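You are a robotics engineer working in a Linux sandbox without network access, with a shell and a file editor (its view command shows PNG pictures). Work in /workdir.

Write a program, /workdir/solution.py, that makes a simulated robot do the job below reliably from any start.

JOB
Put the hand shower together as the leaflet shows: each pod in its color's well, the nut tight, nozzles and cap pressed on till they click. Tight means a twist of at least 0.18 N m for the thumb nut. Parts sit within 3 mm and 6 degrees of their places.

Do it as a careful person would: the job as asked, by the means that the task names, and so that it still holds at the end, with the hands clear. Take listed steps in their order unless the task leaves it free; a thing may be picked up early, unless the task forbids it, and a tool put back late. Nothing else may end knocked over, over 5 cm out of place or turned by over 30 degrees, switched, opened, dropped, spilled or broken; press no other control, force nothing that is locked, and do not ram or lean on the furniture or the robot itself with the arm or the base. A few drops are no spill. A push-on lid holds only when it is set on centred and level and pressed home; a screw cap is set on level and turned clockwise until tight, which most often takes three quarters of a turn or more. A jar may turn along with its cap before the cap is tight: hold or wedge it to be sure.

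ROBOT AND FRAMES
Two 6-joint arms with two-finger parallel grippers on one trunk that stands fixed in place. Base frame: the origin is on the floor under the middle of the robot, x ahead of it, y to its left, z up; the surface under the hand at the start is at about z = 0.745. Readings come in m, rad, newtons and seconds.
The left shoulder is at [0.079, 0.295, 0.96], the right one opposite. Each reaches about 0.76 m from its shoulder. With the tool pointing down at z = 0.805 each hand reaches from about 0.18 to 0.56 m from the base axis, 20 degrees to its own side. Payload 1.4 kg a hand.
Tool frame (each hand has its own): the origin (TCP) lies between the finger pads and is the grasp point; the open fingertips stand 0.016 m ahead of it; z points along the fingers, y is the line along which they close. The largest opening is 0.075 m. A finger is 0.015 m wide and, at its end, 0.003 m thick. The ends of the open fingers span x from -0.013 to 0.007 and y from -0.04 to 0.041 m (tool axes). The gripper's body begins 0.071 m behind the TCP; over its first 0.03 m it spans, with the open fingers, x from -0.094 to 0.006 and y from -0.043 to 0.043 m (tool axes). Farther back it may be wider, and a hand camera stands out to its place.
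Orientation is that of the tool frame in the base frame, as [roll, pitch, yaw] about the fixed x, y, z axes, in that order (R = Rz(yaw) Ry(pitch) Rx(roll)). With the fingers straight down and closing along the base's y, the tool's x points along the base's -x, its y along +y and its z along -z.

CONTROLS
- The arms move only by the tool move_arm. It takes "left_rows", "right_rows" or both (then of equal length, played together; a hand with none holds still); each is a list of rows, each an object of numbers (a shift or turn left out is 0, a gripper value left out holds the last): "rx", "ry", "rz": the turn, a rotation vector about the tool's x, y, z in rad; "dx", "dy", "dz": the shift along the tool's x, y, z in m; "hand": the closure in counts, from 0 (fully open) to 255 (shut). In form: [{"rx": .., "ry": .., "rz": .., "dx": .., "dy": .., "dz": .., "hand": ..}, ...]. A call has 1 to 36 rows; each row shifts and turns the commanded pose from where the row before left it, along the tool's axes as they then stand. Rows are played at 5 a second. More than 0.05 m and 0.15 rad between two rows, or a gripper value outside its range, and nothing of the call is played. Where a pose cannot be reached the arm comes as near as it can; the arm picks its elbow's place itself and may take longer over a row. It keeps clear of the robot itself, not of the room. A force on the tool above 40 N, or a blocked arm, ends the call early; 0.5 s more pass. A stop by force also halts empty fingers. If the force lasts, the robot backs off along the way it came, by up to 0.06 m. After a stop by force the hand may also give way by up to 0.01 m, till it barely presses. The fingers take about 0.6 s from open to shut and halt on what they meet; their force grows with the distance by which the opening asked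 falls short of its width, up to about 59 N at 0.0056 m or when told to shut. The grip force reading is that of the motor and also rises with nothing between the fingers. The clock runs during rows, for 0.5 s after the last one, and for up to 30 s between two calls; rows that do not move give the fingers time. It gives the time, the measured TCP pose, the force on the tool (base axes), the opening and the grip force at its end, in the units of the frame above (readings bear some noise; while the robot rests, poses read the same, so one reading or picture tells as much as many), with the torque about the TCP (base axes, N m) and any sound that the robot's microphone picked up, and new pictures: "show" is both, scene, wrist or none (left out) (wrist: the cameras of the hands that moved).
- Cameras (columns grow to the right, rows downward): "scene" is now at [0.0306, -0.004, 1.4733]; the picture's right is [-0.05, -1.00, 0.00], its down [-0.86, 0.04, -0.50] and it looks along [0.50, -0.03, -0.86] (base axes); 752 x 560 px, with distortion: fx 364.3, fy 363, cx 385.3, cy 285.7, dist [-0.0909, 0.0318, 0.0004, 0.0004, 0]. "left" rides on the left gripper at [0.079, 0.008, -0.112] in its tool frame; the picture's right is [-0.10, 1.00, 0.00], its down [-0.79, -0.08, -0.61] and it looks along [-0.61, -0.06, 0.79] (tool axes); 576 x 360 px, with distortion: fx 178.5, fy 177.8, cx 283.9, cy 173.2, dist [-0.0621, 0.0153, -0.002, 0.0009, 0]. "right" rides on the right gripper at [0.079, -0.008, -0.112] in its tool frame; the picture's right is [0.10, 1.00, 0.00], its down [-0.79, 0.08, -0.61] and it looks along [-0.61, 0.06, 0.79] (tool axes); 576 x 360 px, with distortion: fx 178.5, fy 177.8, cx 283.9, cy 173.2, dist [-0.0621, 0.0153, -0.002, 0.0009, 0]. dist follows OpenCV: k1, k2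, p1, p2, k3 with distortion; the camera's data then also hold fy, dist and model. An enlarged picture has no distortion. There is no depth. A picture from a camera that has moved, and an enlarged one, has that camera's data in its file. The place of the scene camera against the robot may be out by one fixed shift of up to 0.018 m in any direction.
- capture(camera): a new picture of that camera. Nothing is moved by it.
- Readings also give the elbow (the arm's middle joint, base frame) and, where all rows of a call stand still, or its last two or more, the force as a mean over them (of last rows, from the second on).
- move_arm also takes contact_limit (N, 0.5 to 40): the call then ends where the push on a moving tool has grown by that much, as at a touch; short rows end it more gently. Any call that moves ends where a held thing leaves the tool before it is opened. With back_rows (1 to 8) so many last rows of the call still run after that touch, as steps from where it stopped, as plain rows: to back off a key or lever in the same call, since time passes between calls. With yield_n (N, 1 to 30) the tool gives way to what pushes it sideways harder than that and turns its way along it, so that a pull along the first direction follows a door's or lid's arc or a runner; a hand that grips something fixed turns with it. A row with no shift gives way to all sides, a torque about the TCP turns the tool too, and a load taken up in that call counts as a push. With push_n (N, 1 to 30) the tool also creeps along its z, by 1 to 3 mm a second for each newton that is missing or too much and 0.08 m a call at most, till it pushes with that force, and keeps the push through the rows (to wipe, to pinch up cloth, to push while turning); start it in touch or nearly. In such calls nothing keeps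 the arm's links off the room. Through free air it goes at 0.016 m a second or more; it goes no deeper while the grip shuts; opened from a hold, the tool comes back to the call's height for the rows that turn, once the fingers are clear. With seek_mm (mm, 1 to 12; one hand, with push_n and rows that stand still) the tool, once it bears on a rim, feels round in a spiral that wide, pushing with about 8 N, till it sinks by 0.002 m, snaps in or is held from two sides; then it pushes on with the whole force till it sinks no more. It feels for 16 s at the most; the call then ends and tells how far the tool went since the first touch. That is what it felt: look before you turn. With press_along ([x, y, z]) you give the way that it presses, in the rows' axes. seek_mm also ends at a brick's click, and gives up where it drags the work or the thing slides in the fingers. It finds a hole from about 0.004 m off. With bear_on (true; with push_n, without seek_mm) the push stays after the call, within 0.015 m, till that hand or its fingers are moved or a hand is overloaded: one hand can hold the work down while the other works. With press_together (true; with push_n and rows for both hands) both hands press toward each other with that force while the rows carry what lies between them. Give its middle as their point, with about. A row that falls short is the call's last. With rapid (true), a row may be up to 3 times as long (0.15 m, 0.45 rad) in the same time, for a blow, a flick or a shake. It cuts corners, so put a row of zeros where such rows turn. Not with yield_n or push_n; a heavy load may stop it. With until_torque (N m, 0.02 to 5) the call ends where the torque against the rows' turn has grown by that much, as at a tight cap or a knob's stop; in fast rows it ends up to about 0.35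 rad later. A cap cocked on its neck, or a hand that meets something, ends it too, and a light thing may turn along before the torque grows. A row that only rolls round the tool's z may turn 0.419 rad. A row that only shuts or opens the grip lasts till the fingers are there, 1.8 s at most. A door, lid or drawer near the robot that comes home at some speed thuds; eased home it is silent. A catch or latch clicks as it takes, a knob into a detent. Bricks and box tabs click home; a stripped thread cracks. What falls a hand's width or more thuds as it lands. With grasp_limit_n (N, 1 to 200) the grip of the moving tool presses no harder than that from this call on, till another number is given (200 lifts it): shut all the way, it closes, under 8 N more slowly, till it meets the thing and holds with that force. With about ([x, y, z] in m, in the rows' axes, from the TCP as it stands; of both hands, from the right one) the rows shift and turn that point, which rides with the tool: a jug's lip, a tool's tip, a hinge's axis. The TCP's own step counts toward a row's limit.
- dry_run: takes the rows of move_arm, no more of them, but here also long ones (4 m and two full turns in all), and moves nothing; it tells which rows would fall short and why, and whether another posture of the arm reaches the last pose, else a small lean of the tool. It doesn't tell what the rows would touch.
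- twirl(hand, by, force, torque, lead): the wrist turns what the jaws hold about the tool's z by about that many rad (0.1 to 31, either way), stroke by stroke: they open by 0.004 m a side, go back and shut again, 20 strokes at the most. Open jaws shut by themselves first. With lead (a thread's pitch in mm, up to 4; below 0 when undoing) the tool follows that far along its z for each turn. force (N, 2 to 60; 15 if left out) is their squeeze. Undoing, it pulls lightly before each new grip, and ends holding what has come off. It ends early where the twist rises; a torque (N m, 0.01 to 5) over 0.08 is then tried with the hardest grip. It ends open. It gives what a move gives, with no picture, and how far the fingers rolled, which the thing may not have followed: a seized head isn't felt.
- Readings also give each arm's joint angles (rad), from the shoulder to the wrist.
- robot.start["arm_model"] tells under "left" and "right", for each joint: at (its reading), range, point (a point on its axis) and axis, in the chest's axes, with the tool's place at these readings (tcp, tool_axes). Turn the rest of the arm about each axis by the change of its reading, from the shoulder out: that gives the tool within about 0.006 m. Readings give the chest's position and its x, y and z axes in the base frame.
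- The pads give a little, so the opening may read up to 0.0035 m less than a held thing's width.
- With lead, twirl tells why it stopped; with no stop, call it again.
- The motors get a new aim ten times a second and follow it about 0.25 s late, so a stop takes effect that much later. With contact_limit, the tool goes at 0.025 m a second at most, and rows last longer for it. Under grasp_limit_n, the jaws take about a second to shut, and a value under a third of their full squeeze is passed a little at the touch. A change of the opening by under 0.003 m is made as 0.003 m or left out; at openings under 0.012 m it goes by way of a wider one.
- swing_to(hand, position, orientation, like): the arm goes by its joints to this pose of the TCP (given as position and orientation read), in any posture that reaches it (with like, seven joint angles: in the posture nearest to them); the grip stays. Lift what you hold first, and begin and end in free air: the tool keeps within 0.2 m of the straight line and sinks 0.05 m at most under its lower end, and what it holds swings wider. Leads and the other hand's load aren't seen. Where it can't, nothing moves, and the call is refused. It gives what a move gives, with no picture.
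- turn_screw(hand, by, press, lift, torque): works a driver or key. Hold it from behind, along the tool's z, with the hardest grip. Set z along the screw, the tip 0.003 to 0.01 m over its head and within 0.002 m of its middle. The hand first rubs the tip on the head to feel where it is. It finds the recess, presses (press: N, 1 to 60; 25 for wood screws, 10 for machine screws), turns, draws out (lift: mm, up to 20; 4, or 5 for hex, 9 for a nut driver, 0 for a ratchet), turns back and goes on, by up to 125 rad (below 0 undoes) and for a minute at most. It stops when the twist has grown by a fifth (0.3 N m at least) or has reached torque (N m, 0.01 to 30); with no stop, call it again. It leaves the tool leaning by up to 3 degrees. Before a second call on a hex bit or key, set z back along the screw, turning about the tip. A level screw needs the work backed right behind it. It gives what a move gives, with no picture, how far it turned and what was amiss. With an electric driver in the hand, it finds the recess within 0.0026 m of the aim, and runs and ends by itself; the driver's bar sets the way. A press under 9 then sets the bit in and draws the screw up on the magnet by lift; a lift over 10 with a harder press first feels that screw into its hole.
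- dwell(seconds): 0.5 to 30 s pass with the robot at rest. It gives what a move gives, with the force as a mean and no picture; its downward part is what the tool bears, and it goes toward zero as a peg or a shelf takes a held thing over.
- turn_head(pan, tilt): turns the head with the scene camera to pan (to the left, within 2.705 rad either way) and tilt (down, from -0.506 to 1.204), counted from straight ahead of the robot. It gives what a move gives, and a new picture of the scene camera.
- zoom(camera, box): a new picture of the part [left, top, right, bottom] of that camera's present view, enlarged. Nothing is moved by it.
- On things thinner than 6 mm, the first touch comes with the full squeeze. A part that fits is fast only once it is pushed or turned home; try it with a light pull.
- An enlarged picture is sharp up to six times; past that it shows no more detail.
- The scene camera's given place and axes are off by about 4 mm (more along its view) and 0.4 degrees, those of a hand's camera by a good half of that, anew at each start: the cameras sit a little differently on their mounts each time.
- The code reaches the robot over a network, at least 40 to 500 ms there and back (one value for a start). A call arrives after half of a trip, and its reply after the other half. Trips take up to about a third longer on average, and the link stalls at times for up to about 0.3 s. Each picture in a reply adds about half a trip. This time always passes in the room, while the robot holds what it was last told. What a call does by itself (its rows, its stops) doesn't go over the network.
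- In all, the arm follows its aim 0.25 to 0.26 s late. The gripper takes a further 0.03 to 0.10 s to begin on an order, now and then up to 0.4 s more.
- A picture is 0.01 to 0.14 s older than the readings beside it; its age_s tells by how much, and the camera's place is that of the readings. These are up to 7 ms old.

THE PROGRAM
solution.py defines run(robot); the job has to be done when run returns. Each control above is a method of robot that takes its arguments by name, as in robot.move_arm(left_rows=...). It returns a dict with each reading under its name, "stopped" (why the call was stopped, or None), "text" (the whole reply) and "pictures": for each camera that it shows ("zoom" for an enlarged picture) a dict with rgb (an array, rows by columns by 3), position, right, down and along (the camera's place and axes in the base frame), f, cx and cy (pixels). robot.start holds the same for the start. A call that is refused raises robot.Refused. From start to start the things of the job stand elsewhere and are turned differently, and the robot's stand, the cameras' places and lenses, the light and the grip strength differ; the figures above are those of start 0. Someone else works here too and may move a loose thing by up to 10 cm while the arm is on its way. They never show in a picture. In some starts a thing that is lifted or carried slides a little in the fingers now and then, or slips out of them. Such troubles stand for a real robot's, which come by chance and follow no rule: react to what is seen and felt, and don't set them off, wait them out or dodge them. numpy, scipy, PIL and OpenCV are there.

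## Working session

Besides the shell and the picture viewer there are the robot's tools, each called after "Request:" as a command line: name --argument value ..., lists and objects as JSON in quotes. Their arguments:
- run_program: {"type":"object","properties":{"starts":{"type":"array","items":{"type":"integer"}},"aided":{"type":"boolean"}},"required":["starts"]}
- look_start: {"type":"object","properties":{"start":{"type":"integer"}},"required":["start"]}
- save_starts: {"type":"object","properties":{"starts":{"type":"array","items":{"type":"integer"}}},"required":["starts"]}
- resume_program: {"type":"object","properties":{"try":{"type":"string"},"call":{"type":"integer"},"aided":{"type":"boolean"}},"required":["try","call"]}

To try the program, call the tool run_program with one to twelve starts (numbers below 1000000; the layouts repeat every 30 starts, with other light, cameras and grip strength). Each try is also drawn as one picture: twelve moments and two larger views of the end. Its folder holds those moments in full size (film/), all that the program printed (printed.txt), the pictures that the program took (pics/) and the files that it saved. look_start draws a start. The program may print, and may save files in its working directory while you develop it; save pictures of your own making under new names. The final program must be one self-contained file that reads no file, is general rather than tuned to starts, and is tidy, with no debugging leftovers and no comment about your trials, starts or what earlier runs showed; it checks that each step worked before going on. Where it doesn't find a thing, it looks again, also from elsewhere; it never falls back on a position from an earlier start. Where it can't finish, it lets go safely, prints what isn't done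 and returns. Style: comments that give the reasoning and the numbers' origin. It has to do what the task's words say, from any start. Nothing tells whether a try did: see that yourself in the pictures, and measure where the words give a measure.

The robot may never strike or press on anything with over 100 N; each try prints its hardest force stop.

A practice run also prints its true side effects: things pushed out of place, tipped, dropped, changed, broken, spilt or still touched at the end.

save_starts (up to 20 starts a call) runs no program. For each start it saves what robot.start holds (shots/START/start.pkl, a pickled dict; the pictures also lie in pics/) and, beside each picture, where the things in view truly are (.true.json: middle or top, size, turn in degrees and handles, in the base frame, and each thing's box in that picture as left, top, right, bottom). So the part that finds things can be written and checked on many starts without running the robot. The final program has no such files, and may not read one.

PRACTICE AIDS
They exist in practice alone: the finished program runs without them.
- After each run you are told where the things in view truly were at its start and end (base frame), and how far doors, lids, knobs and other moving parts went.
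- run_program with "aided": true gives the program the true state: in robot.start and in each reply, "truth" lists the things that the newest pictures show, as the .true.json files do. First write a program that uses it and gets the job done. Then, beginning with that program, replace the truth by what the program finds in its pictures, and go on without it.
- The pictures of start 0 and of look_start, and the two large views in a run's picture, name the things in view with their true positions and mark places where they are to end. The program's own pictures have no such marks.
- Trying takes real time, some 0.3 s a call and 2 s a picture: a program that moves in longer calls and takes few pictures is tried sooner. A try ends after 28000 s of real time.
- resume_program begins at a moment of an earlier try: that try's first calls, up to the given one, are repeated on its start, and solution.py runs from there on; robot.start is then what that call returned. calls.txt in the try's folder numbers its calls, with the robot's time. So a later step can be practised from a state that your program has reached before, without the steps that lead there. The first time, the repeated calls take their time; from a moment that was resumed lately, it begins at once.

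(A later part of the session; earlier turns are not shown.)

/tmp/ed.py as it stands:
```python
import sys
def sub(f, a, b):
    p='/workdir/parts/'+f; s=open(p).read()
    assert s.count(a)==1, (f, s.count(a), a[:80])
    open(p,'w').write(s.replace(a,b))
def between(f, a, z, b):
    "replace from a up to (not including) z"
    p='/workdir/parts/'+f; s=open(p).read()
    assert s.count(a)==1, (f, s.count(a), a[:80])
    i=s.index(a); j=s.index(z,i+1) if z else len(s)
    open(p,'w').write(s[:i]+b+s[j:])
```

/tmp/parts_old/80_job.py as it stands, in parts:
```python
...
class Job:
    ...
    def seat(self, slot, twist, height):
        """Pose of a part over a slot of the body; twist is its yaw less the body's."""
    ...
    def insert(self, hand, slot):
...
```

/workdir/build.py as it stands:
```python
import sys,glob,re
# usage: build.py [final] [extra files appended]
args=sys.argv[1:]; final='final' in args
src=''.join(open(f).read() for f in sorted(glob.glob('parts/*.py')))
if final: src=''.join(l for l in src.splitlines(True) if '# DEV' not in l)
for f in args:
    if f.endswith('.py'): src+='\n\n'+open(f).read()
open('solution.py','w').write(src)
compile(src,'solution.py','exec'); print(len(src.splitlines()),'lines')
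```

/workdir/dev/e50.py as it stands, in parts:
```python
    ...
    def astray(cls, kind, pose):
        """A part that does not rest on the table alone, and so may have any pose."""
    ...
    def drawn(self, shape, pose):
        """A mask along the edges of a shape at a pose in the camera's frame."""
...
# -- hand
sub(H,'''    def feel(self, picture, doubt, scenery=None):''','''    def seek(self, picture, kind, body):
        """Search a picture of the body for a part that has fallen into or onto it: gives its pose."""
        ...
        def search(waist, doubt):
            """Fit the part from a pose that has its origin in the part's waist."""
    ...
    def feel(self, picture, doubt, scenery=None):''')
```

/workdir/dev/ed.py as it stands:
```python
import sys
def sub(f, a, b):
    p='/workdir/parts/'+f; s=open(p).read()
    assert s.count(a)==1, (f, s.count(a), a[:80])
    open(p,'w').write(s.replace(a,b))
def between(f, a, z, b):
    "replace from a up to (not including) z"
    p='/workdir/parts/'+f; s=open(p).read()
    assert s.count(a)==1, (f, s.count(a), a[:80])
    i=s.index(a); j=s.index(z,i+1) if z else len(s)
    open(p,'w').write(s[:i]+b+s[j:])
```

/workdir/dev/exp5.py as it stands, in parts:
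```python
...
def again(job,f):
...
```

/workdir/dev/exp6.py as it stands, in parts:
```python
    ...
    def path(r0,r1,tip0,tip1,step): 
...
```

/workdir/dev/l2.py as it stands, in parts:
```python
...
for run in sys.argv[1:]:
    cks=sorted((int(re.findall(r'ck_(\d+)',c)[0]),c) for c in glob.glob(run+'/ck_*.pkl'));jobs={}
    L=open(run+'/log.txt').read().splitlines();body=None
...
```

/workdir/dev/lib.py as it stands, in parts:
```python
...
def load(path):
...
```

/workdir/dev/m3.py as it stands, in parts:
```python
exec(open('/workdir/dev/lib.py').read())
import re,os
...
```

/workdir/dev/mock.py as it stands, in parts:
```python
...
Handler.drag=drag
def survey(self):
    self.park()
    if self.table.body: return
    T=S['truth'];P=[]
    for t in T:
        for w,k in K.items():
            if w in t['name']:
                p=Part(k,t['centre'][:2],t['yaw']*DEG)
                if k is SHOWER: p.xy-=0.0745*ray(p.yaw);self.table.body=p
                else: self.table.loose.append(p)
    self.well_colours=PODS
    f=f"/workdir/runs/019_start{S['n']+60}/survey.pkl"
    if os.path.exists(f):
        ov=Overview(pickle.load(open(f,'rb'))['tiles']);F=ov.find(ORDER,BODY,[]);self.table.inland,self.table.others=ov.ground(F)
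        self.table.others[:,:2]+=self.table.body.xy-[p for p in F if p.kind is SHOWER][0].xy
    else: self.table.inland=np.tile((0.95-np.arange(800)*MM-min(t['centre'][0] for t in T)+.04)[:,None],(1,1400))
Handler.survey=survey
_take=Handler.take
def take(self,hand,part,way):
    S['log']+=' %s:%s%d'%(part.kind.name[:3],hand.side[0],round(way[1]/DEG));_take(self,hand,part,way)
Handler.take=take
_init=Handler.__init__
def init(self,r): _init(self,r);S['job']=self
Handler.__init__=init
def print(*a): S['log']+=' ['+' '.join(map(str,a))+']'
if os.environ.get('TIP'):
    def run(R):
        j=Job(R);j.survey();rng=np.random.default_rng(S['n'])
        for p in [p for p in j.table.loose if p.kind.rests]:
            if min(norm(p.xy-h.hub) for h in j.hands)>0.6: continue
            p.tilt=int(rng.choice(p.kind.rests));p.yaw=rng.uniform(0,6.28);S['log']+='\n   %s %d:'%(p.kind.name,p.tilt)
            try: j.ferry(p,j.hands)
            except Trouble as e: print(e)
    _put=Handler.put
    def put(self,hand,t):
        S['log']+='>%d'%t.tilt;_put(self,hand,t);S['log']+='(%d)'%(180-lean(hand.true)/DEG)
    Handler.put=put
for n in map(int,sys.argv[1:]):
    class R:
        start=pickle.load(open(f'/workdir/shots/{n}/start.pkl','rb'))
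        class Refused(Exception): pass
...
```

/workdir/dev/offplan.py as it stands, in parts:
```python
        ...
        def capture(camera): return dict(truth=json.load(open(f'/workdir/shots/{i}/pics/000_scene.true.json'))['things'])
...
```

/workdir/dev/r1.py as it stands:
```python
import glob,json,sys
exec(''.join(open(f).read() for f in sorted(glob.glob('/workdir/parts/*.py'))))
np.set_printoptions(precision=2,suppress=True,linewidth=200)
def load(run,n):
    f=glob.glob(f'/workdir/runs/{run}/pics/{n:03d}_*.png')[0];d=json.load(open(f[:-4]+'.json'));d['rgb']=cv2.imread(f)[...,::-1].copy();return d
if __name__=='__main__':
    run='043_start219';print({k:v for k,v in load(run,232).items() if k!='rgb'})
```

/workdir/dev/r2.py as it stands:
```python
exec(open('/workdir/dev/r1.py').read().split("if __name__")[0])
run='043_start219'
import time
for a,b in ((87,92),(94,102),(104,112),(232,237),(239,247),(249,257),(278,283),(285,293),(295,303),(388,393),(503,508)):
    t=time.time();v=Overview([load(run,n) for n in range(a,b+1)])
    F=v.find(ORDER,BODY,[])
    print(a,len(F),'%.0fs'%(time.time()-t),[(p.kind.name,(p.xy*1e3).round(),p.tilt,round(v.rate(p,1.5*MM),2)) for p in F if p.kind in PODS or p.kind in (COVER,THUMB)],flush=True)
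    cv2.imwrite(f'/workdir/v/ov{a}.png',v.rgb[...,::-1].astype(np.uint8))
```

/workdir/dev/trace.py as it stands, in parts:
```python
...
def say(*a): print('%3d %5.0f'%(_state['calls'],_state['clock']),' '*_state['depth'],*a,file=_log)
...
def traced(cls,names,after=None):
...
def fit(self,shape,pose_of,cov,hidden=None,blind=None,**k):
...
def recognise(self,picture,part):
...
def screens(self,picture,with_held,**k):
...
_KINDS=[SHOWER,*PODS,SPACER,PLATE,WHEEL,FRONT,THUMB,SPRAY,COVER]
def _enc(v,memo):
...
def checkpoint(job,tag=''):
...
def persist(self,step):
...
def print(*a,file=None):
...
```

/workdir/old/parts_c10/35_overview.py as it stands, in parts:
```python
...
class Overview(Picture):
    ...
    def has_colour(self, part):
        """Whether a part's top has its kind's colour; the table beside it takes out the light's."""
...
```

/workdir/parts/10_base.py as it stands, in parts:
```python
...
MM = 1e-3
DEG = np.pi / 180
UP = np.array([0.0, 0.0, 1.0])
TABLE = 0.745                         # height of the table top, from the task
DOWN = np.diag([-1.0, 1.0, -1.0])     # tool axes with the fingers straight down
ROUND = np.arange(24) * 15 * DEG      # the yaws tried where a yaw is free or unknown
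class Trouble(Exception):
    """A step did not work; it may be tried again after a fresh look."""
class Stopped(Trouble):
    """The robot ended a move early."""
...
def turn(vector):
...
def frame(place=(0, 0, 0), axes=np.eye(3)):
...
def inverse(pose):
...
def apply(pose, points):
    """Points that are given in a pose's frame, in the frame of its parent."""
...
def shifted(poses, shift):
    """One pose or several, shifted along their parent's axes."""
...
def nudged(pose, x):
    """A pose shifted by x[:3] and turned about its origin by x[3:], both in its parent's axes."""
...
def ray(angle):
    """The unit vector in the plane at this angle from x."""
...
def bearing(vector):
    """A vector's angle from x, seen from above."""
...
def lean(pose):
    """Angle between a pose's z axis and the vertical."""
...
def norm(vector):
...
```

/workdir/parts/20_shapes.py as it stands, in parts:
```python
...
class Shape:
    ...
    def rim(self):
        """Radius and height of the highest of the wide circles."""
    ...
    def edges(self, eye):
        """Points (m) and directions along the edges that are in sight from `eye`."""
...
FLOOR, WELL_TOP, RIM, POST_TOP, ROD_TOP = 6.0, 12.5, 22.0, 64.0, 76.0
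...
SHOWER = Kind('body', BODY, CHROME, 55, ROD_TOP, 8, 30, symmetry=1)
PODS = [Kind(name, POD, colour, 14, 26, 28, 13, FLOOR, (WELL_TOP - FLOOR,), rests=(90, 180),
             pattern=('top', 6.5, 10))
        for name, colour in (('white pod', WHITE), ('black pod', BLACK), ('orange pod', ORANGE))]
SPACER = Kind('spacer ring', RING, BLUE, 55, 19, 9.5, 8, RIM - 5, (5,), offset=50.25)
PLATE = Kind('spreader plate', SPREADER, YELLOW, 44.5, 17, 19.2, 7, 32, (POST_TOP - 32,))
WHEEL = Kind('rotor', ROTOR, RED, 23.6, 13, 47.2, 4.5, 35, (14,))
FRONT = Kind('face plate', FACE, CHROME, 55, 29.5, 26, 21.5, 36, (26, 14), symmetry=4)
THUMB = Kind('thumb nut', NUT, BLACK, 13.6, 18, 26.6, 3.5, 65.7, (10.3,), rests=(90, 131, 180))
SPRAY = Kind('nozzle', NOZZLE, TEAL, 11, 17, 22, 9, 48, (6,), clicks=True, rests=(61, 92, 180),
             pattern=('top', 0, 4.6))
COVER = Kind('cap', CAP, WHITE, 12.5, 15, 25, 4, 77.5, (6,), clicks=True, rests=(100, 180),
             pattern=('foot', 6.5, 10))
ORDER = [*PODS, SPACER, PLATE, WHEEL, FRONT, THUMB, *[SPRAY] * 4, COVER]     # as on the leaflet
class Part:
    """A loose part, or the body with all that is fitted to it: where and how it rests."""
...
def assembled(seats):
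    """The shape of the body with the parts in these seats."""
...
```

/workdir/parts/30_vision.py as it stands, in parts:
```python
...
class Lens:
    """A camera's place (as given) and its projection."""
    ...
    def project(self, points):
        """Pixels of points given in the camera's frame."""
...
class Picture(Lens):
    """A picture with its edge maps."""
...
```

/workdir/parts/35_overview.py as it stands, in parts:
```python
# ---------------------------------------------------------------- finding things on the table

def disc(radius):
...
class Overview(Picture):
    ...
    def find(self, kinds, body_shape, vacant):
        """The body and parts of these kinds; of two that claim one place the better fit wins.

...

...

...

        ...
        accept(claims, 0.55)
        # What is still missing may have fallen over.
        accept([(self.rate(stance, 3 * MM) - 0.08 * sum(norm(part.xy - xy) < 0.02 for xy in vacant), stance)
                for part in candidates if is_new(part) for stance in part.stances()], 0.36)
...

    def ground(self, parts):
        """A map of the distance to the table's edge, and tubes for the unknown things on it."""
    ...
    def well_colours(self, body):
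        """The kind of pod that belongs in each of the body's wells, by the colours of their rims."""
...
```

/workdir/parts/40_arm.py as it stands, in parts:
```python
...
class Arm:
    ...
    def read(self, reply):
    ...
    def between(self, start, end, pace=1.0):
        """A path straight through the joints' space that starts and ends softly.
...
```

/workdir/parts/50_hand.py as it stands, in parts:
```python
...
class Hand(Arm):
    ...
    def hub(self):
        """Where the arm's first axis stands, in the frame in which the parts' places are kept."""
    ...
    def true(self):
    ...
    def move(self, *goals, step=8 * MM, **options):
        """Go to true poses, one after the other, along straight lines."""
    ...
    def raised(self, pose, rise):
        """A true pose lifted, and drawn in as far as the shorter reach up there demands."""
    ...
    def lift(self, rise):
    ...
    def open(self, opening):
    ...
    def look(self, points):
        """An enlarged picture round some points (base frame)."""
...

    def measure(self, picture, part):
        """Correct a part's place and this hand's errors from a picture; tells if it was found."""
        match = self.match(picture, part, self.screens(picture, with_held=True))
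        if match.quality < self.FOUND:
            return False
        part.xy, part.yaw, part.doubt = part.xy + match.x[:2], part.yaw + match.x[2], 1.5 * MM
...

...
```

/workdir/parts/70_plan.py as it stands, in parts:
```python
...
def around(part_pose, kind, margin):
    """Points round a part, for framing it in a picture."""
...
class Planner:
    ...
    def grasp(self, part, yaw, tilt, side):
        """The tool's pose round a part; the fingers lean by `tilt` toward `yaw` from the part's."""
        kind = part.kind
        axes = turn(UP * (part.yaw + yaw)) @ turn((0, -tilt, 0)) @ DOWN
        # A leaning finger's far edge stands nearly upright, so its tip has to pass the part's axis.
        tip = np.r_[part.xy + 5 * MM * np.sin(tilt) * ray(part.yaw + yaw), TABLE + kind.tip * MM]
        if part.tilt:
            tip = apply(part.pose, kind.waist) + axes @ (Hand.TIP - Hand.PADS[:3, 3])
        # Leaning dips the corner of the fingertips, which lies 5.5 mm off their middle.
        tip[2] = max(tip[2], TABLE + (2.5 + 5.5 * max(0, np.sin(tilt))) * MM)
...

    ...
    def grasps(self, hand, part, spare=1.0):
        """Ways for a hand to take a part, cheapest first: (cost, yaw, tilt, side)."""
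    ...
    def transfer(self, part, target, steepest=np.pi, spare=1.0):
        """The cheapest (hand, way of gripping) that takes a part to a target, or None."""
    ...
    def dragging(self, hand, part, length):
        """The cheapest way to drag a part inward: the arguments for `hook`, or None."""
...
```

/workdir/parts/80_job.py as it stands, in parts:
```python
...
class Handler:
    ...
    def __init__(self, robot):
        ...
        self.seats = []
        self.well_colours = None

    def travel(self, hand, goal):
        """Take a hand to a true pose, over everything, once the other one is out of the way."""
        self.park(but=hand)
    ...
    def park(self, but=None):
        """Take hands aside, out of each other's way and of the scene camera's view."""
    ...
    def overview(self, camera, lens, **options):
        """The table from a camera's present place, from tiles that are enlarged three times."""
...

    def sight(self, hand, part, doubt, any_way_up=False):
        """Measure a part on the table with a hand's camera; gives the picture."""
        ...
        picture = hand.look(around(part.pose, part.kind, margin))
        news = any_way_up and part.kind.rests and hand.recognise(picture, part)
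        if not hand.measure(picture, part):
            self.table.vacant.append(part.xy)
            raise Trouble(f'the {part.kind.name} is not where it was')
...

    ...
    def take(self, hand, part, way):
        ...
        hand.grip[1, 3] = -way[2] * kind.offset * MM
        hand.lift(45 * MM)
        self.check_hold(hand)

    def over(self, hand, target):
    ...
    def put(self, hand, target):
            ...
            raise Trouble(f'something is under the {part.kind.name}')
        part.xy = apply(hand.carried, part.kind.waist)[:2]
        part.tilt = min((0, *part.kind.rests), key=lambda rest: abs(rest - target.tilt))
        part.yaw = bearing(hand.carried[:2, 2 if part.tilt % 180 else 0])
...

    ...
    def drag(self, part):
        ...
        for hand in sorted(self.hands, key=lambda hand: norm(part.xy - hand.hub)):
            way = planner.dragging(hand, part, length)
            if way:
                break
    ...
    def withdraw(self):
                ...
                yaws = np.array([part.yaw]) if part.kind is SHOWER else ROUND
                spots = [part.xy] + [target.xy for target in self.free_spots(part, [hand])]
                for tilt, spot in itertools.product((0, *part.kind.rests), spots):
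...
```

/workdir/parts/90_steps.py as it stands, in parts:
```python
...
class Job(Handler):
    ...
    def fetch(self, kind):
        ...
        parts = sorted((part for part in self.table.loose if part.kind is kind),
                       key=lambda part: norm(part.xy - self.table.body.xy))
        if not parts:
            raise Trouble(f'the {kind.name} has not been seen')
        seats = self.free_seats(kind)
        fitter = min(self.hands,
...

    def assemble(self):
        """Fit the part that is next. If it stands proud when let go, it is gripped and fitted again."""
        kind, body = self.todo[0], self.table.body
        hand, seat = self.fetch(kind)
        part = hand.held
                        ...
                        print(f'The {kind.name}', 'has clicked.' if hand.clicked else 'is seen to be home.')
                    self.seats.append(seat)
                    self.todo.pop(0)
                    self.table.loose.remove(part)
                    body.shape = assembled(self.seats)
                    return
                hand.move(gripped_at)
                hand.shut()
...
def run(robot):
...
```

```bash
cd /workdir && printf "import os\nB,S,V,O,A,H,T,P,J,X=sorted(os.listdir('/workdir/parts'))\n" >> dev/ed.py && python3 dev/e50.py; cat > dev/r4.py <<'E'
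exec(open('/workdir/dev/lib.py').read())
import os,time,re
from multiprocessing import Pool
def pic(f):
    d=pickle.load(open(f,'rb'));return Picture(dict(rgb=d['rgb'],right=(1,0,0),down=(0,1,0),along=(0,0,1),position=(0,0,0),f=d['f'][0],fy=d['f'][1],cx=d['c'][0],cy=d['c'][1]))
def one(a):
    ck,neg=a;job=load(ck);run=os.path.dirname(ck);n=int(re.search(r'ck_(\d+)',ck)[1])
    if not job.seats: return
    f=max(f for f in glob.glob(run+'/fit/[0-9]*.pkl') if int(os.path.basename(f)[:3])<=n)
    P=pic(f);hand=job.out[0];seat=job.seats[-1];b=job.table.body
    if neg and not job.todo: return
    kind=job.todo[0] if neg else seat.kind
    body=Part(SHOWER,b.xy,b.yaw,shape=assembled(job.seats if neg else job.seats[:-1]));t=time.time();b.perch=None
    q,pose=hand.seek(P,kind,body)
    im=np.clip(255*(P.rgb/255.)**0.7,0,255).astype(np.uint8);T=inverse(hand.true@hand.mount)@pose
    for u in P.project(apply(T,kind.shape.edges(inverse(T)[:3,3])[0])): cv2.circle(im,tuple(int(round(a*16)) for a in u),10,(0,255,0),-1,cv2.LINE_AA,4)
    cv2.imwrite('/workdir/v/sk_%s_%03d_%d.jpg'%(run[-3:],n,neg),im[...,::-1])
    print(run[-3:],n,'NEG' if neg else 'pos',kind.name,'q%.2f'%q,'off',((pose-seat.pose(b))[:3,3]*1e3).round(1),'lean %.0f'%(lean(pose)/DEG),'%.0fs'%(time.time()-t),flush=True)
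if __name__=='__main__':
    cv2.setNumThreads(1)
    cks=[c for r in sys.argv[1:] for c in sorted(glob.glob(f'/workdir/runs/041_start{r}/ck_*.pkl'),key=lambda c:int(re.search(r'ck_(\d+)',c)[1]))]
    with Pool(os.cpu_count()) as p: p.map(one,[(c,neg) for neg in (0,1) for c in cks],1)
E
time timeout 400 ./py dev/r4.py 193
```

```text
193 110 pos white pod q0.61 off [ 6.7 -2.  12.5] lean 151 8s
193 138 pos black pod q0.54 off [  4.7 -13.4  -0.5] lean 27 9s
193 167 pos orange pod q0.61 off [-0.7 -5.3 30.4] lean 149 9s
193 225 pos spreader plate q0.51 off [ 0.2 -0.3 -0.8] lean 0 8s
193 251 pos rotor q0.59 off [-0.5 -0.1  0.4] lean 1 2s
193 194 pos spacer ring q0.41 off [ 0.7 -0.2 -1.2] lean 1 19s
193 304 pos thumb nut q0.54 off [ 0.1  0.3 -0. ] lean 1 8s
193 389 pos thumb nut q0.52 off [-0.2 -0.1  1. ] lean 1 9s
193 282 pos face plate q0.37 off [-0.5 -0.4  0.6] lean 1 18s
193 499 pos nozzle q0.69 off [0.1 0.  0.3] lean 1 7s
193 414 pos nozzle q0.64 off [-0.2 -0.7  2. ] lean 2 8s
193 552 pos nozzle q0.71 off [-0.1 -0.2  0.9] lean 1 8s
193 604 pos nozzle q0.64 off [-0.4 -0.1  1.8] lean 2 8s
193 629 pos cap q0.63 off [ 1.6  2.  -3.1] lean 1 7s
193 110 NEG black pod q0.41 off [-50.8  15.8   9.1] lean 5 8s
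193 138 NEG orange pod q0.34 off [ 23.3 -48.4  10.1] lean 32 8s
193 194 NEG spreader plate q0.39 off [-4.   2.5 24. ] lean 0 8s
193 225 NEG rotor q0.20 off [ -0.9 -18.1  -3.5] lean 45 2s
193 167 NEG spacer ring q0.23 off [ 7.2 17.2  9.9] lean 1 18s
193 282 NEG thumb nut q0.33 off [10.5 14.2 15.3] lean 123 8s
193 304 NEG nozzle q0.17 off [-12.8  47.   -3.2] lean 127 6s
193 251 NEG face plate q0.21 off [ -3.9  -3.1 -12.8] lean 22 21s
193 389 NEG nozzle q0.19 off [11.3 -6.9 -4.8] lean 137 6s
193 414 NEG nozzle q0.34 off [ 4.5  0.3 19.3] lean 62 7s
193 499 NEG nozzle q0.29 off [-1.3 -6.3 11. ] lean 106 6s
193 552 NEG nozzle q0.37 off [ 4.6  0.3 14.1] lean 56 7s
193 604 NEG cap q0.35 off [-11.1 -39.3  14.6] lean 108 6s
real	1m59.752s
user	3m55.903s
sys	0m0.248s
```

```bash
cd /workdir && ./py dev/show.py v/a.png 3 0.8 - v/sk_193_110_0.jpg v/sk_193_138_0.jpg v/sk_193_167_0.jpg v/sk_193_110_1.jpg v/sk_193_194_1.jpg v/sk_193_282_0.jpg v/sk_193_194_0.jpg v/sk_193_629_0.jpg v/sk_193_552_1.jpg
```

```text
(no output)
```

View /workdir/v/a.png

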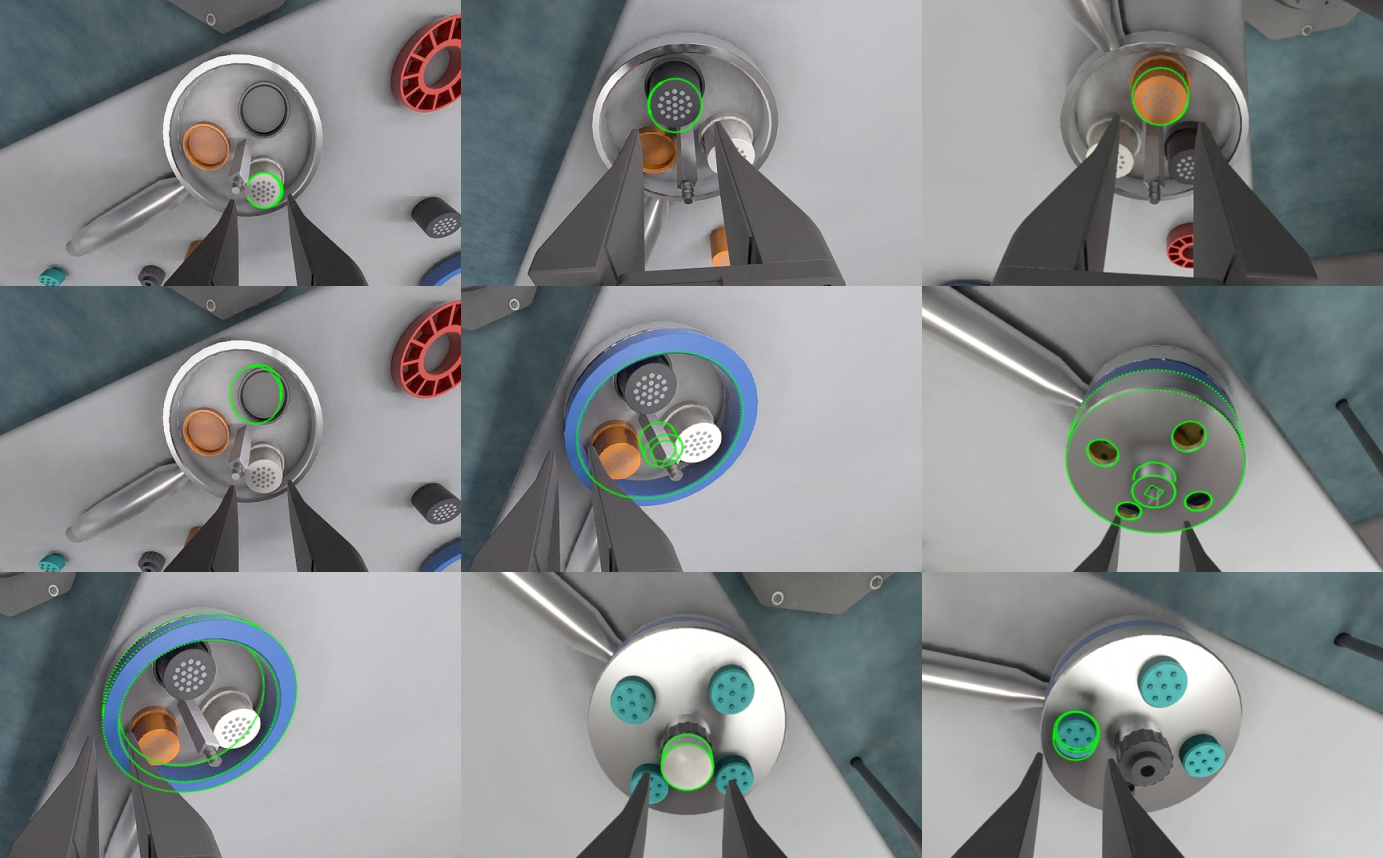

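```bash
cd /workdir && cat > dev/e51.py <<'E'
import sys; sys.path.insert(0,'/workdir/dev'); from ed import *
between(H,'    def seek(self, picture, kind, body):','    def feel(self','''    def view(self, body):
        """A picture in which only the edges of what is no part of the body count, and its base frame."""
        self.open(self.WIDEST)
        body.doubt = 5 * MM
        picture = self.look(around(body.pose, SHOWER, 30 * MM))
        # What lies on the body may hide too much of it; then the readings alone have to do.
        self.measure(picture, body)
        base = inverse(self.true @ self.mount)
        picture.erase(self.screens(picture, with_held=False)[1])
        picture.erase(picture.drawn(body.shape, base @ body.pose))
        return picture, base

''')
sub(H,'''    def measure(self, picture, part):
        """Correct a part's place and this hand's errors from a picture; tells if it was found."""
        match = self.match(picture, part, self.screens(picture, with_held=True))
        if match.quality < self.FOUND:
''','''    def measure(self, picture, part, by_colour=False, scenery=None):
        """Correct a part's place and this hand's errors from a picture; tells if it was found."""
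        match = self.match(picture, part, self.screens(picture, with_held=True, scenery=scenery))
        if match.quality < self.FOUND or by_colour and not picture.has_colour(part.kind, match.pose):
''')
sub(V,'''# ---------------------------------------------------------------- finding things on the table
''','''def seek(kind, body, views):
    """Search views of the body for a part that has fallen into or onto it: its pose, or None.

    Each view is a picture and the base frame's pose in that camera's frame. From one side alone a
    round end would pass for the whole part, so every guess has to hold in all of them.
    """
    # A fit finds its way from some 7 mm off at the rim. Only small parts tumble in so short a fall.
    step = min(7 / kind.radius, 30 * DEG)
    turns = [turn(tilt * np.r_[ray(yaw), 0]) for tilt in np.arange(0, np.pi if kind.rests else 0.6, step)
             for yaw in np.linspace(0, 2 * np.pi, max(1, round(2 * np.pi * np.sin(tilt) / step)), False)]
    places, aside = [UP * kind.seat * MM + kind.waist], 18 * MM
    if kind.rests:
        places += [np.r_[36 * ray(angle), body.shape.rim()[1] + 8] * MM for angle in ROUND[::4]]
        aside = 7 * MM

    def follow(waist, views, aside):
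        """Fit the part in one view after the other, from a pose that has its origin in the waist."""
        cov, qualities, coloured = np.diag([aside, aside, 10 * MM, *[step / 2] * 3]) ** 2, [], not kind.rests
        for picture, base in views:
            match = picture.fit(kind.shape, lambda x: base @ nudged(waist, x) @ frame(-kind.waist), cov,
                                starts=1)
            # The views are known to about a millimetre and a degree against each other.
            waist, cov = nudged(waist, match.x), match.cov + np.diag([1 * MM] * 3 + [1 * DEG] * 3) ** 2
            qualities.append(match.quality)
            coloured = coloured or picture.has_colour(kind, match.pose)
        return coloured * np.mean(qualities), waist

    found = []
    for first in (views, views[::-1]):
        guesses = [follow(body.pose @ frame(place, axes), first[:1], aside)
                   for place in places for axes in turns]
        guesses.sort(key=lambda guess: -guess[0])
        found += [follow(waist, first * 2, 2 * MM) for _, waist in guesses[:len(guesses) // 6 + 1]]
    quality, waist = max(found, key=lambda guess: guess[0])
    say('seek', quality, waist[:3, 3] * 1e3, lean(waist) / DEG)  # DEV
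    return waist @ frame(-kind.waist) if quality > 0.3 else None


# ---------------------------------------------------------------- finding things on the table
''')
sub(O,'''        # What is still missing may have fallen over.
''','''        # What is still missing may have fallen over; its edges are not those of a part that is found.
        for part in found:
            self.erase(self.drawn(part.shape, inverse(self.pose) @ part.pose))
''')
sub(P,'''        kind = part.kind
        axes = turn(UP * (part.yaw + yaw))''','''        kind = part.kind
        if part.leans:
            level = shifted(self.grasp(Part(kind, (0, 0), part.yaw), yaw, tilt, side), -UP * TABLE)
            return frame(part.pose[:3, 3], turn(part.tilt * DEG * np.r_[ray(part.yaw + np.pi / 2), 0])) @ level
        axes = turn(UP * (part.yaw + yaw))''')
sub(P,'''        if part.tilt:
            # The hand stands a part up by swinging from one lean to the opposite one.
            yaws, tilts = (0, np.pi) if part.tilt < 180 else yaws,''','''        if part.tilt and not part.leans:
            # The hand stands a part up by swinging from one lean to the opposite one.
            yaws, tilts = (0, np.pi) if part.tilt < 160 else yaws,''')
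sub(J,'''        self.well_colours = None
''','''        self.well_colours = None
        self.handled = set()             # the kinds that have been in the fingers
        self.missing = []                # those of them that have since gone from the table
''')
between(J,'    def survey(self):','    def sight(self','''    def survey(self):
        """Look the table over for the body and all parts, and note which have gone missing."""
        table, most = self.table, 0
        self.park()
        # At this tilt the head sees all that the arms reach; a pan shifts its viewpoint a little.
        for pan in (0.0, 0.35, -0.35):
            lens = Lens(self.robot.turn_head(pan=pan, tilt=0.95)['pictures']['scene'])
            view = self.overview('scene', lens)
            found = view.find(self.todo, assembled(self.seats), table.vacant)
            bodies = [part for part in found if part.kind is SHOWER]
            # A part that has fallen on the body can hide it; a hand's camera will tell if it is there.
            count = len(found) if bodies else 0.5 * bool(self.handled)
            if count > most:
                most, table.body = count, bodies[0] if bodies else table.body
                table.loose = [part for part in found if norm(part.xy - table.body.xy) > 55 * MM]
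                table.bare, (table.inland, table.others) = view.bare, view.ground([table.body, *table.loose])
                if not self.handled:
                    self.well_colours = view.well_colours(table.body)
            if most > len(self.todo):
                break
        if not most:
            raise Trouble('the body is not to be seen')
        present = [part.kind for part in table.loose if all(norm(part.xy - xy) > 0.02 for xy in table.vacant)]
        self.missing = [kind for kind in self.handled if present.count(kind) < self.todo.count(kind)]

    def scout(self, kind):
        """Find a part with the hands' cameras, which see behind the things that hide it from the head."""
        table = self.table
        for hand, aside in itertools.product(self.hands, (0.06, 0.3)):
            self.travel(hand, frame((0.36, np.sign(hand.hub[1]) * aside, TABLE + 0.2), DOWN))
            lens = Lens(self.robot.capture(camera=hand.side)['pictures'][hand.side])
            view = self.overview(hand.side, lens, correction=hand.true @ hand.mount @ inverse(lens.pose),
                                 bare=table.bare)
            for part in view.find(self.todo, table.body.shape, table.vacant):
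                if part.kind is kind and norm(part.xy - table.body.xy) > 0.06:
                    part.doubt = 12 * MM
                    table.loose.append(part)
                    return part
        raise Trouble(f'the {kind.name} is not to be seen')

''')
sub(J,'''        news = any_way_up and part.kind.rests and hand.recognise(picture, part)
        if not hand.measure(picture, part):
''','''        # Small parts on the table may lie any way up, and some differ in their colour alone.
        unsure = any_way_up and part.kind.rests and part.perch is None
        news = unsure and hand.recognise(picture, part)
        if not hand.measure(picture, part, unsure, None if part.perch is None else self.table.body):
''')
sub(J,'''        hand.lift(45 * MM)
''','''        self.handled.add(kind)
        hand.lift(45 * MM if part.perch is None else (ROD_TOP + 5) * MM)
''')
sub(J,'''        part.xy = apply(hand.carried, part.kind.waist)[:2]
''','''        part.xy, part.perch = apply(hand.carried, part.kind.waist)[:2], None
''')
sub(J,'''            way = planner.dragging(hand, part, length)
''','''            way = part.perch is None and planner.dragging(hand, part, length)
''')
sub(J,'''                spots = [part.xy] + [target''','''                spots = [part.xy] * (part.perch is None) + [target''')
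sub(X,'''                       key=lambda part: norm(part.xy - self.table.body.xy))
        if not parts:
            raise Trouble(f'the {kind.name} has not been seen')
''','''                       key=lambda part: norm(part.xy - self.table.body.xy)) or [self.scout(kind)]
''')
sub(X,'''    def assemble(self):
        """Fit the part that is next. If it stands proud when let go, it is gripped and fitted again."""
        kind, body = self.todo[0], self.table.body
''','''    def record(self, part, seat):
        """Note that the next part is in its seat."""
        self.seats.append(seat)
        self.todo.pop(0)
        self.table.loose.remove(part)
        self.table.body.shape = assembled(self.seats)

    def retrieve(self, kind):
        """Look for a missing part in and on the body, and take it back to the table.

        It stays if it has fallen right into its seat; tells whether that is so.
        """
        table, body = self.table, self.table.body
        hand = min(self.hands, key=lambda hand: norm(body.xy - hand.hub))
        views = []
        for roll in (-80 * DEG, 80 * DEG):
            axes = turn(UP * (bearing(body.xy - hand.hub) + roll)) @ DOWN
            self.travel(hand, hand.raised(frame((*body.xy, TABLE), axes), 0.13))
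            views.append(hand.view(body))
        pose = seek(kind, body, views)
        if pose is None:
            return False
        part = Part.astray(kind, pose)
        print(f'Seen: the {kind.name} has fallen on the body.')
        # The head has taken it for something else, or for a part on the table.
        table.others = table.others[np.linalg.norm(table.others[:, :2] - part.xy, axis=1)
                                    > (kind.radius + 45) * MM]
        table.loose = [other for other in table.loose
                       if other.kind is not kind or norm(other.xy - part.xy) > 0.06] + [part]
        # Parts with a pattern are taken out in any case, to see which way up they are or to press them.
        if kind is self.todo[0] and not kind.pattern and part.tilt < 6:
            seat = self.free_seats(kind)[0]
            seat.height += self.THREAD * (kind is THUMB)
            if norm((pose - seat.pose(body))[:3, 3]) < 6 * MM and self.rise_of(hand, seat) < 2.5 * MM:
                self.record(part, seat)
                return True
        self.ferry(part, self.hands)
        return False

    def assemble(self):
        """Fit the part that is next. If it stands proud when let go, it is gripped and fitted again."""
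        kind, body = self.todo[0], self.table.body
        while self.missing:
            if self.retrieve(self.missing.pop()):
                return
''')
sub(X,'''                    self.seats.append(seat)
                    self.todo.pop(0)
                    self.table.loose.remove(part)
                    body.shape = assembled(self.seats)
                    return
                hand.move(gripped_at)''','''                    return self.record(part, seat)
                hand.move(gripped_at)''')
E
python3 dev/e51.py && cat > dev/drops.py <<'E'
# practice only: lets go of parts over the body, to try the recovery
traced(Job,'retrieve scout')
_seek=seek
def seek(kind,body,views):
    _state['quiet']=1
    memo={}
    pickle.dump(dict(kind=_KINDS.index(kind),body=_enc(body,memo),truth=_state['truth'],views=[({k:v for k,v in vars(p).items() if k not in('im','rec')},b) for p,b in views]),open('seek_%d.pkl'%_state['calls'],'wb'))
    checkpoint(_state['job'],'seek')
    try: pose=_seek(kind,body,views)
    finally: _state['quiet']=0
    say('TRUTH',[(t['name'],np.array(t['centre'])*1e3) for t in _state['truth'] or [] if kind.name.split()[0] in t['name'] or 'body' in t['name']])
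    return pose
W,K_,O_=PODS
PLANS={ # order, then drops: (kind index in order) -> offset mm, share of the height
 0:([W,K_,O_],{0:(0,.6),1:(8,1),2:(12,1)}),
 1:([W,K_,O_],{0:(14,1),1:(4,.7),2:(3,1)}),
 2:([W,K_,O_],{1:(20,1),2:(6,.5)}),
 3:([SPACER,PLATE,WHEEL],{0:(2,.7),1:(1,1),2:(3,1)}),
 4:([SPACER,PLATE,WHEEL],{0:(12,1),1:(14,1),2:(22,1)}),
 5:([SPACER,FRONT,THUMB],{1:(0,1),2:(0,1)}),
 6:([SPACER,FRONT,THUMB],{1:(12,1),2:(12,1)}),
 7:([SPACER,FRONT,SPRAY,SPRAY],{2:(0,.6),3:(8,.6)}),
 8:([SPACER,FRONT,SPRAY,SPRAY],{2:(3,1),3:(14,.5)}),
 9:([SPACER,FRONT,COVER,SPRAY],{2:(30,0),3:(5,.8)}),
 10:([SPACER,WHEEL,FRONT],{0:(30,1),1:(0,1),2:(30,1)}),
 11:([W,K_,O_,SPACER],{0:(6,1),2:(10,.8),3:(5,1)}),
}
_n=int(os.getcwd().rsplit('start',1)[1]) if 'start' in os.getcwd() else None
class Done(Exception): pass
def inject(f):
    def g(self,hand,seat):
        i=len(self.seats)
        if i in _drops:
            off,share=_drops.pop(i);rng=np.random.default_rng(i+_state['plan']*7)
            low=(seat.height+seat.kind.entries[0]+8)*MM;h=low+share*(self.target(seat).over-low)
            a=rng.uniform(0,6.28) if not seat.kind.clicks or not seat.xy.any() else bearing(seat.xy)+self.table.body.yaw+rng.choice([-1.9,1.9])
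            pose=shifted(seat.pose(self.table.body,h),np.r_[off*MM*ray(a),0])
            hand.move(shifted(pose,UP*8*MM)@inverse(hand.grip),pose@inverse(hand.grip))
            hand.open(hand.width+0.02);hand.held=None
            raise Stopped('practice drop of the %s, %d mm off'%(seat.kind.name,off))
        return f(self,hand,seat)
    return g
Job.slides_home=inject(Job.slides_home);Job.clicks_home=inject(Job.clicks_home)
_drops={}
def work(self):
    _state['job']=self;_state['plan']=plan=PICK[round(float(self.robot.start['left_position'][0])*1e4)] if _n is None else STARTS.index(_n)%12
    order,drops=PLANS[plan];_drops.update(drops);say('PLAN',plan)
    rest=list(ORDER)
    for k in order: rest.remove(k)
    self.todo=order+rest
    self.persist(self.survey);self.persist(self.register);self.persist(self.place_body)
    try:
        while len(self.seats)<len(order): self.persist(self.assemble)
    except Done: print('practice time is over')
    self.park()
Job.work=work
_survey=Job.survey
def survey(self):
    if _state['clock']>LIMIT: raise Done
    _survey(self)
Job.survey=survey
LIMIT=620
STARTS=[1,2,3,4,5,8,10,11,13,15,16,18]
E
grep -n "getcwd\|open('log" dev/*.py | head; python3 build.py dev/trace.py dev/drops.py; sed -n '/^def send/,/^Arm.send/p' dev/mock.py | head -3; ./py dev/mock.py 2; ./py dev/r2.py | cut -c1-12,200-400
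```

```text
dev/exp1.py:50:    pickle.dump(log,open('log.pkl','wb'))
dev/exp3.py:24:    pickle.dump(log,open('log.pkl','wb'))
dev/exp6.py:23:    pickle.dump(log,open('log.pkl','wb'))
dev/trace.py:3:_log=open('log.txt','w',buffering=1);_state=dict(calls=0,clock=0,pics=0,depth=0,truth=None)
def send(self,aims,rest=0,hand=None,**o):
    for a in np.atleast_2d(aims):
        q0=self.q;self.q=np.clip(self.q,a-self.PLAY[0],a-self.PLAY[1]);S['rows']+=1
2 robot 792s cpu 20s body [320.  45.]  bod:l16 whi:l0 bla:l0 ora:l0 spa:l0 spr:l0 rot:l0 fac:r0 thu:r0 [The thumb nut is tight: 0.31 N m.] noz:l0 [The nozzle is seen to be home.] noz:l0 [The nozzle is seen to be home.] noz:r0 [The nozzle is seen to be home.] noz:r0 [The nozzle is seen to be home.] cap:r0 [The cap is seen to be home.] [The hand shower is assembled.]
87 13 12s [(321., -231.]), 0, np.float64(0.68))]
94 13 10s [(321., -232.]), 0, np.float64(0.7))]
104 13 12s [ 321., -230.]), 0, np.float64(0.69))]
232 13 12s [ 321., -231.]), 0, np.float64(0.69))]
239 13 10s [ 321., -232.]), 0, np.float64(0.69))]
249 14 12s [ 321., -230.]), 0, np.float64(0.69)), ('white pod', array([494., 276.]), 90, np.float64(0.41))]
278 13 11s [ 321., -231.]), 0, np.float64(0.68))]
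285 13 9s [(321., -232.]), 0, np.float64(0.69))]
295 14 11s [ 321., -230.]), 0, np.float64(0.7)), ('white pod', array([494., 276.]), 90, np.float64(0.4))]
388 14 12s [ 321., -231.]), 0, np.float64(0.68)), ('white pod', array([505., 281.]), 90, np.float64(0.4))]
503 14 12s [ 321., -231.]), 0, np.float64(0.68)), ('white pod', array([513., 289.]), 90, np.float64(0.4))]Traceback (most recent call last):
  File "/workdir/dev/e51.py", line 24, in <module>
    sub(V,'''# ---------------------------------------------------------------- finding things on the table
    ~~~^^^^^^^^^^^^^^^^^^^^^^^^^^^^^^^^^^^^^^^^^^^^^^^^^^^^^^^^^^^^^^^^^^^^^^^^^^^^^^^^^^^^^^^^^^^^^^^^^^^^
    ''','''def seek(kind, body, views):
    ^^^^^^^^^^^^^^^^^^^^^^^^^^^^^^^^^^^
    ...<37 lines>...
    # ---------------------------------------------------------------- finding things on the table
    ^^^^^^^^^^^^^^^^^^^^^^^^^^^^^^^^^^^^^^^^^^^^^^^^^^^^^^^^^^^^^^^^^^^^^^^^^^^^^^^^^^^^^^^^^^^^^^
    ''')
    ^^^^
  File "/workdir/dev/ed.py", line 4, in sub
    assert s.count(a)==1, (f, s.count(a), a[:80])
           ^^^^^^^^^^^^^
AssertionError: ('30_vision.py', 0, '# ---------------------------------------------------------------- finding thing')
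Traceback (most recent call last):
  File "/workdir/build.py", line 7, in <module>
    if f.endswith('.py'): src+='\n\n'+open(f).read()
                                      ~~~~^^^
FileNotFoundError: [Errno 2] No such file or directory: 'dev/drops.py'
```

```bash
cd /workdir && python3 - <<'E'
s=open('dev/e51.py').read()
head="import sys; sys.path.insert(0,'/workdir/dev'); from ed import *\n"
s=head+s[s.index("sub(V,'''# ------"):].replace("sub(V,'''# ------","sub(O,'''# ------",1)
open('dev/e51b.py','w').write(s)
E
python3 dev/e51b.py; cat > dev/drops.py <<'E'
# practice only: lets go of parts over the body, to try the recovery
traced(Job,'retrieve scout')
_seek=seek
def seek(kind,body,views):
    _state['quiet']=1
    memo={}
    pickle.dump(dict(kind=_KINDS.index(kind),body=_enc(body,memo),truth=_state['truth'],views=[({k:v for k,v in vars(p).items() if k not in('im','rec')},b) for p,b in views]),open('seek_%d.pkl'%_state['calls'],'wb'))
    checkpoint(_state['job'],'seek')
    try: pose=_seek(kind,body,views)
    finally: _state['quiet']=0
    say('TRUTH',[(t['name'],t.get('centre')) for t in _state['truth'] or [] if kind.name.split()[0] in t['name'] or 'body' in t['name']])
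    return pose
W,K_,O_=PODS
PLANS={ # order, then drops: (index in order) -> offset mm, share of the height
 0:([W,K_,O_],{0:(0,.6),1:(8,1),2:(12,1)}),
 1:([W,K_,O_],{0:(14,1),1:(4,.7),2:(3,1)}),
 2:([W,K_,O_],{1:(20,1),2:(6,.5)}),
 3:([SPACER,PLATE,WHEEL],{0:(2,.7),1:(1,1),2:(3,1)}),
 4:([SPACER,PLATE,WHEEL],{0:(12,1),1:(14,1),2:(22,1)}),
 5:([SPACER,FRONT,THUMB],{1:(0,1),2:(0,1)}),
 6:([SPACER,FRONT,THUMB],{1:(12,1),2:(12,1)}),
 7:([SPACER,FRONT,SPRAY,SPRAY],{2:(0,.6),3:(8,.6)}),
 8:([SPACER,FRONT,SPRAY,SPRAY],{2:(3,1),3:(14,.5)}),
 9:([SPACER,FRONT,SPRAY,SPRAY],{2:(20,.3),3:(5,.8)}),
 10:([SPACER,WHEEL,FRONT],{0:(30,1),1:(0,1),2:(30,1)}),
 11:([W,K_,O_,SPACER],{0:(6,1),2:(10,.8),3:(5,1)}),
}
class Done(Exception): pass
def inject(f):
    def g(self,hand,seat):
        i=len(self.seats)
        if i in _drops:
            off,share=_drops.pop(i);rng=np.random.default_rng(i+_state['plan']*7)
            low=(seat.height+seat.kind.entries[0]+8)*MM;h=low+share*(self.target(seat).over-low)
            a=rng.uniform(0,6.28) if not seat.kind.clicks or not seat.xy.any() else bearing(seat.xy)+self.table.body.yaw+rng.choice([-1.9,1.9])
            pose=shifted(seat.pose(self.table.body,h),np.r_[off*MM*ray(a),0])
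            hand.move(shifted(pose,UP*8*MM)@inverse(hand.grip),pose@inverse(hand.grip))
            hand.open(hand.width+0.02);hand.held=None
            raise Stopped('practice drop of the %s, %d mm off'%(seat.kind.name,off))
        return f(self,hand,seat)
    return g
Job.slides_home=inject(Job.slides_home);Job.clicks_home=inject(Job.clicks_home)
_drops={}
def work(self):
    here=np.r_[self.robot.start['left_position'],self.robot.start['right_position']]
    _state['job']=self;_state['plan']=plan=int(np.argmin(np.linalg.norm(np.array(PICK)-here,axis=1)))
    order,drops=PLANS[plan];_drops.update(drops);say('PLAN',plan)
    rest=list(ORDER)
    for k in order: rest.remove(k)
    self.todo=order+rest
    self.persist(self.survey);self.persist(self.register);self.persist(self.place_body)
    try:
        while len(self.seats)<len(order): self.persist(self.assemble)
    except Done: print('practice time is over')
    self.park()
Job.work=work
_survey=Job.survey
def survey(self):
    if _state['clock']>LIMIT: raise Done
    _survey(self)
Job.survey=survey
LIMIT=640
E
grep -h "CHECKPOINT place_body" runs/0{32,34,41}_*/log.txt -H | sed 's/.*start//; s/.log.txt:/ /' | awk '{print $1%30, $3}' | sort -k2 -n | head -24 | tr '\n' ';'; ls shots | tr '\n' ' '; ./py dev/mock.py 2 & ./py dev/r2.py | cut -c1-12,200-400 | sed -n '6p;9,11p'; wait
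```

```text
9 54;0 58;2 58;26 79;0 80;13 84;23 85;21 86;6 88;5 89;10 90;17 91;28 92;3 100;11 105;25 106;18 109;29 117;24 118;27 118;8 121;14 125;12 133;4 133;0 1 10 11 12 13 14 15 16 17 18 19 2 20 21 22 23 24 25 26 27 28 29 3 4 5 6 7 8 9 2 robot 792s cpu 21s body [320.  45.]  bod:l16 whi:l0 bla:l0 ora:l0 spa:l0 spr:l0 rot:l0 fac:r0 thu:r0 [The thumb nut is tight: 0.31 N m.] noz:l0 [The nozzle is seen to be home.] noz:l0 [The nozzle is seen to be home.] noz:r0 [The nozzle is seen to be home.] noz:r0 [The nozzle is seen to be home.] cap:r0 [The cap is seen to be home.] [The hand shower is assembled.]
249 13 13s [ 321., -230.]), 0, np.float64(0.2))]
295 13 12s [ 321., -230.]), 0, np.float64(0.21))]
388 13 11s [ 321., -231.]), 0, np.float64(0.2))]
503 13 11s [ 321., -231.]), 0, np.float64(0.2))]
```

```bash
cd /workdir && python3 - <<'E'
import pickle
S=[9,0,2,26,13,23,21,6,5,10,17,28]
P=[]
for n in S:
    s=pickle.load(open(f'shots/{n}/start.pkl','rb'));P.append([float(x) for x in (*s['left_position'],*s['right_position'])])
open('dev/drops.py','a').write('PICK=%r\n'%P)
import numpy as np;P=np.array(P);D=np.linalg.norm(P[:,None]-P,axis=2)+np.eye(12);print(D.min())
E
python3 build.py dev/trace.py dev/drops.py && cat > /tmp/t.py <<'E'
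exec(open('/workdir/dev/r4.py').read().split('def one')[0])
ck='/workdir/runs/041_start193/ck_251.pkl';job=load(ck);P=pic('/workdir/runs/041_start193/fit/251.pkl');hand=job.out[0];b=job.table.body
for p in [b,*job.table.loose]: p.perch=None
body=Part(SHOWER,b.xy,b.yaw,shape=assembled(job.seats[:-1]));base=inverse(hand.true@hand.mount);P.erase(P.drawn(body.shape,base@body.pose))
say=print;pose=seek(WHEEL,body,[(P,base),(P,base)]);part=Part.astray(WHEEL,pose);print(part.tilt,np.allclose(part.pose,pose));job.table.body=body;job.table.loose.append(part)
for tilt,k,z in ((0,WHEEL,35),(20,WHEEL,40),(90,SPRAY,60),(170,SPRAY,70)):
    part=Part.astray(k,frame(pose[:3,3]*(1,1,0)+(0.03*(k is SPRAY),0,TABLE+z*MM),turn((tilt*DEG,0,0))));print(tilt,[(round(c,1),*(np.array(w[:2])/DEG).round()) for c,*w in job.planner.grasps(hand,part)[:3]],[bool(job.planner.transfer(part,t)) for t in itertools.islice(job.free_spots(part,job.hands,(),0 if tilt<100 else 92),2)])
E
./py /tmp/t.py
```

```text
0.01292130024417047
2494 lines
seek 0.5942623310856616 [341.805 -30.421 788.375] 1.4689869021943136
1.4689869021943136 True
0 [(np.float64(4.4), np.float64(-50.0), np.float64(0.0)), (np.float64(4.4), np.float64(-65.0), np.float64(0.0)), (np.float64(4.5), np.float64(-35.0), np.float64(0.0))] [True, True]
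20 [(np.float64(5.7), np.float64(-5.0), np.float64(16.0)), (np.float64(5.8), np.float64(10.0), np.float64(16.0)), (np.float64(6.5), np.float64(25.0), np.float64(16.0))] [True, True]
90 [(np.float64(1.7), np.float64(0.0), np.float64(0.0)), (np.float64(3.0), np.float64(0.0), np.float64(8.0)), (np.float64(4.1), np.float64(0.0), np.float64(16.0))] [True, True]
170 [(np.float64(0.1), np.float64(57.0), np.float64(0.0)), (np.float64(0.1), np.float64(72.0), np.float64(0.0)), (np.float64(0.2), np.float64(87.0), np.float64(0.0))] [True, True]
```

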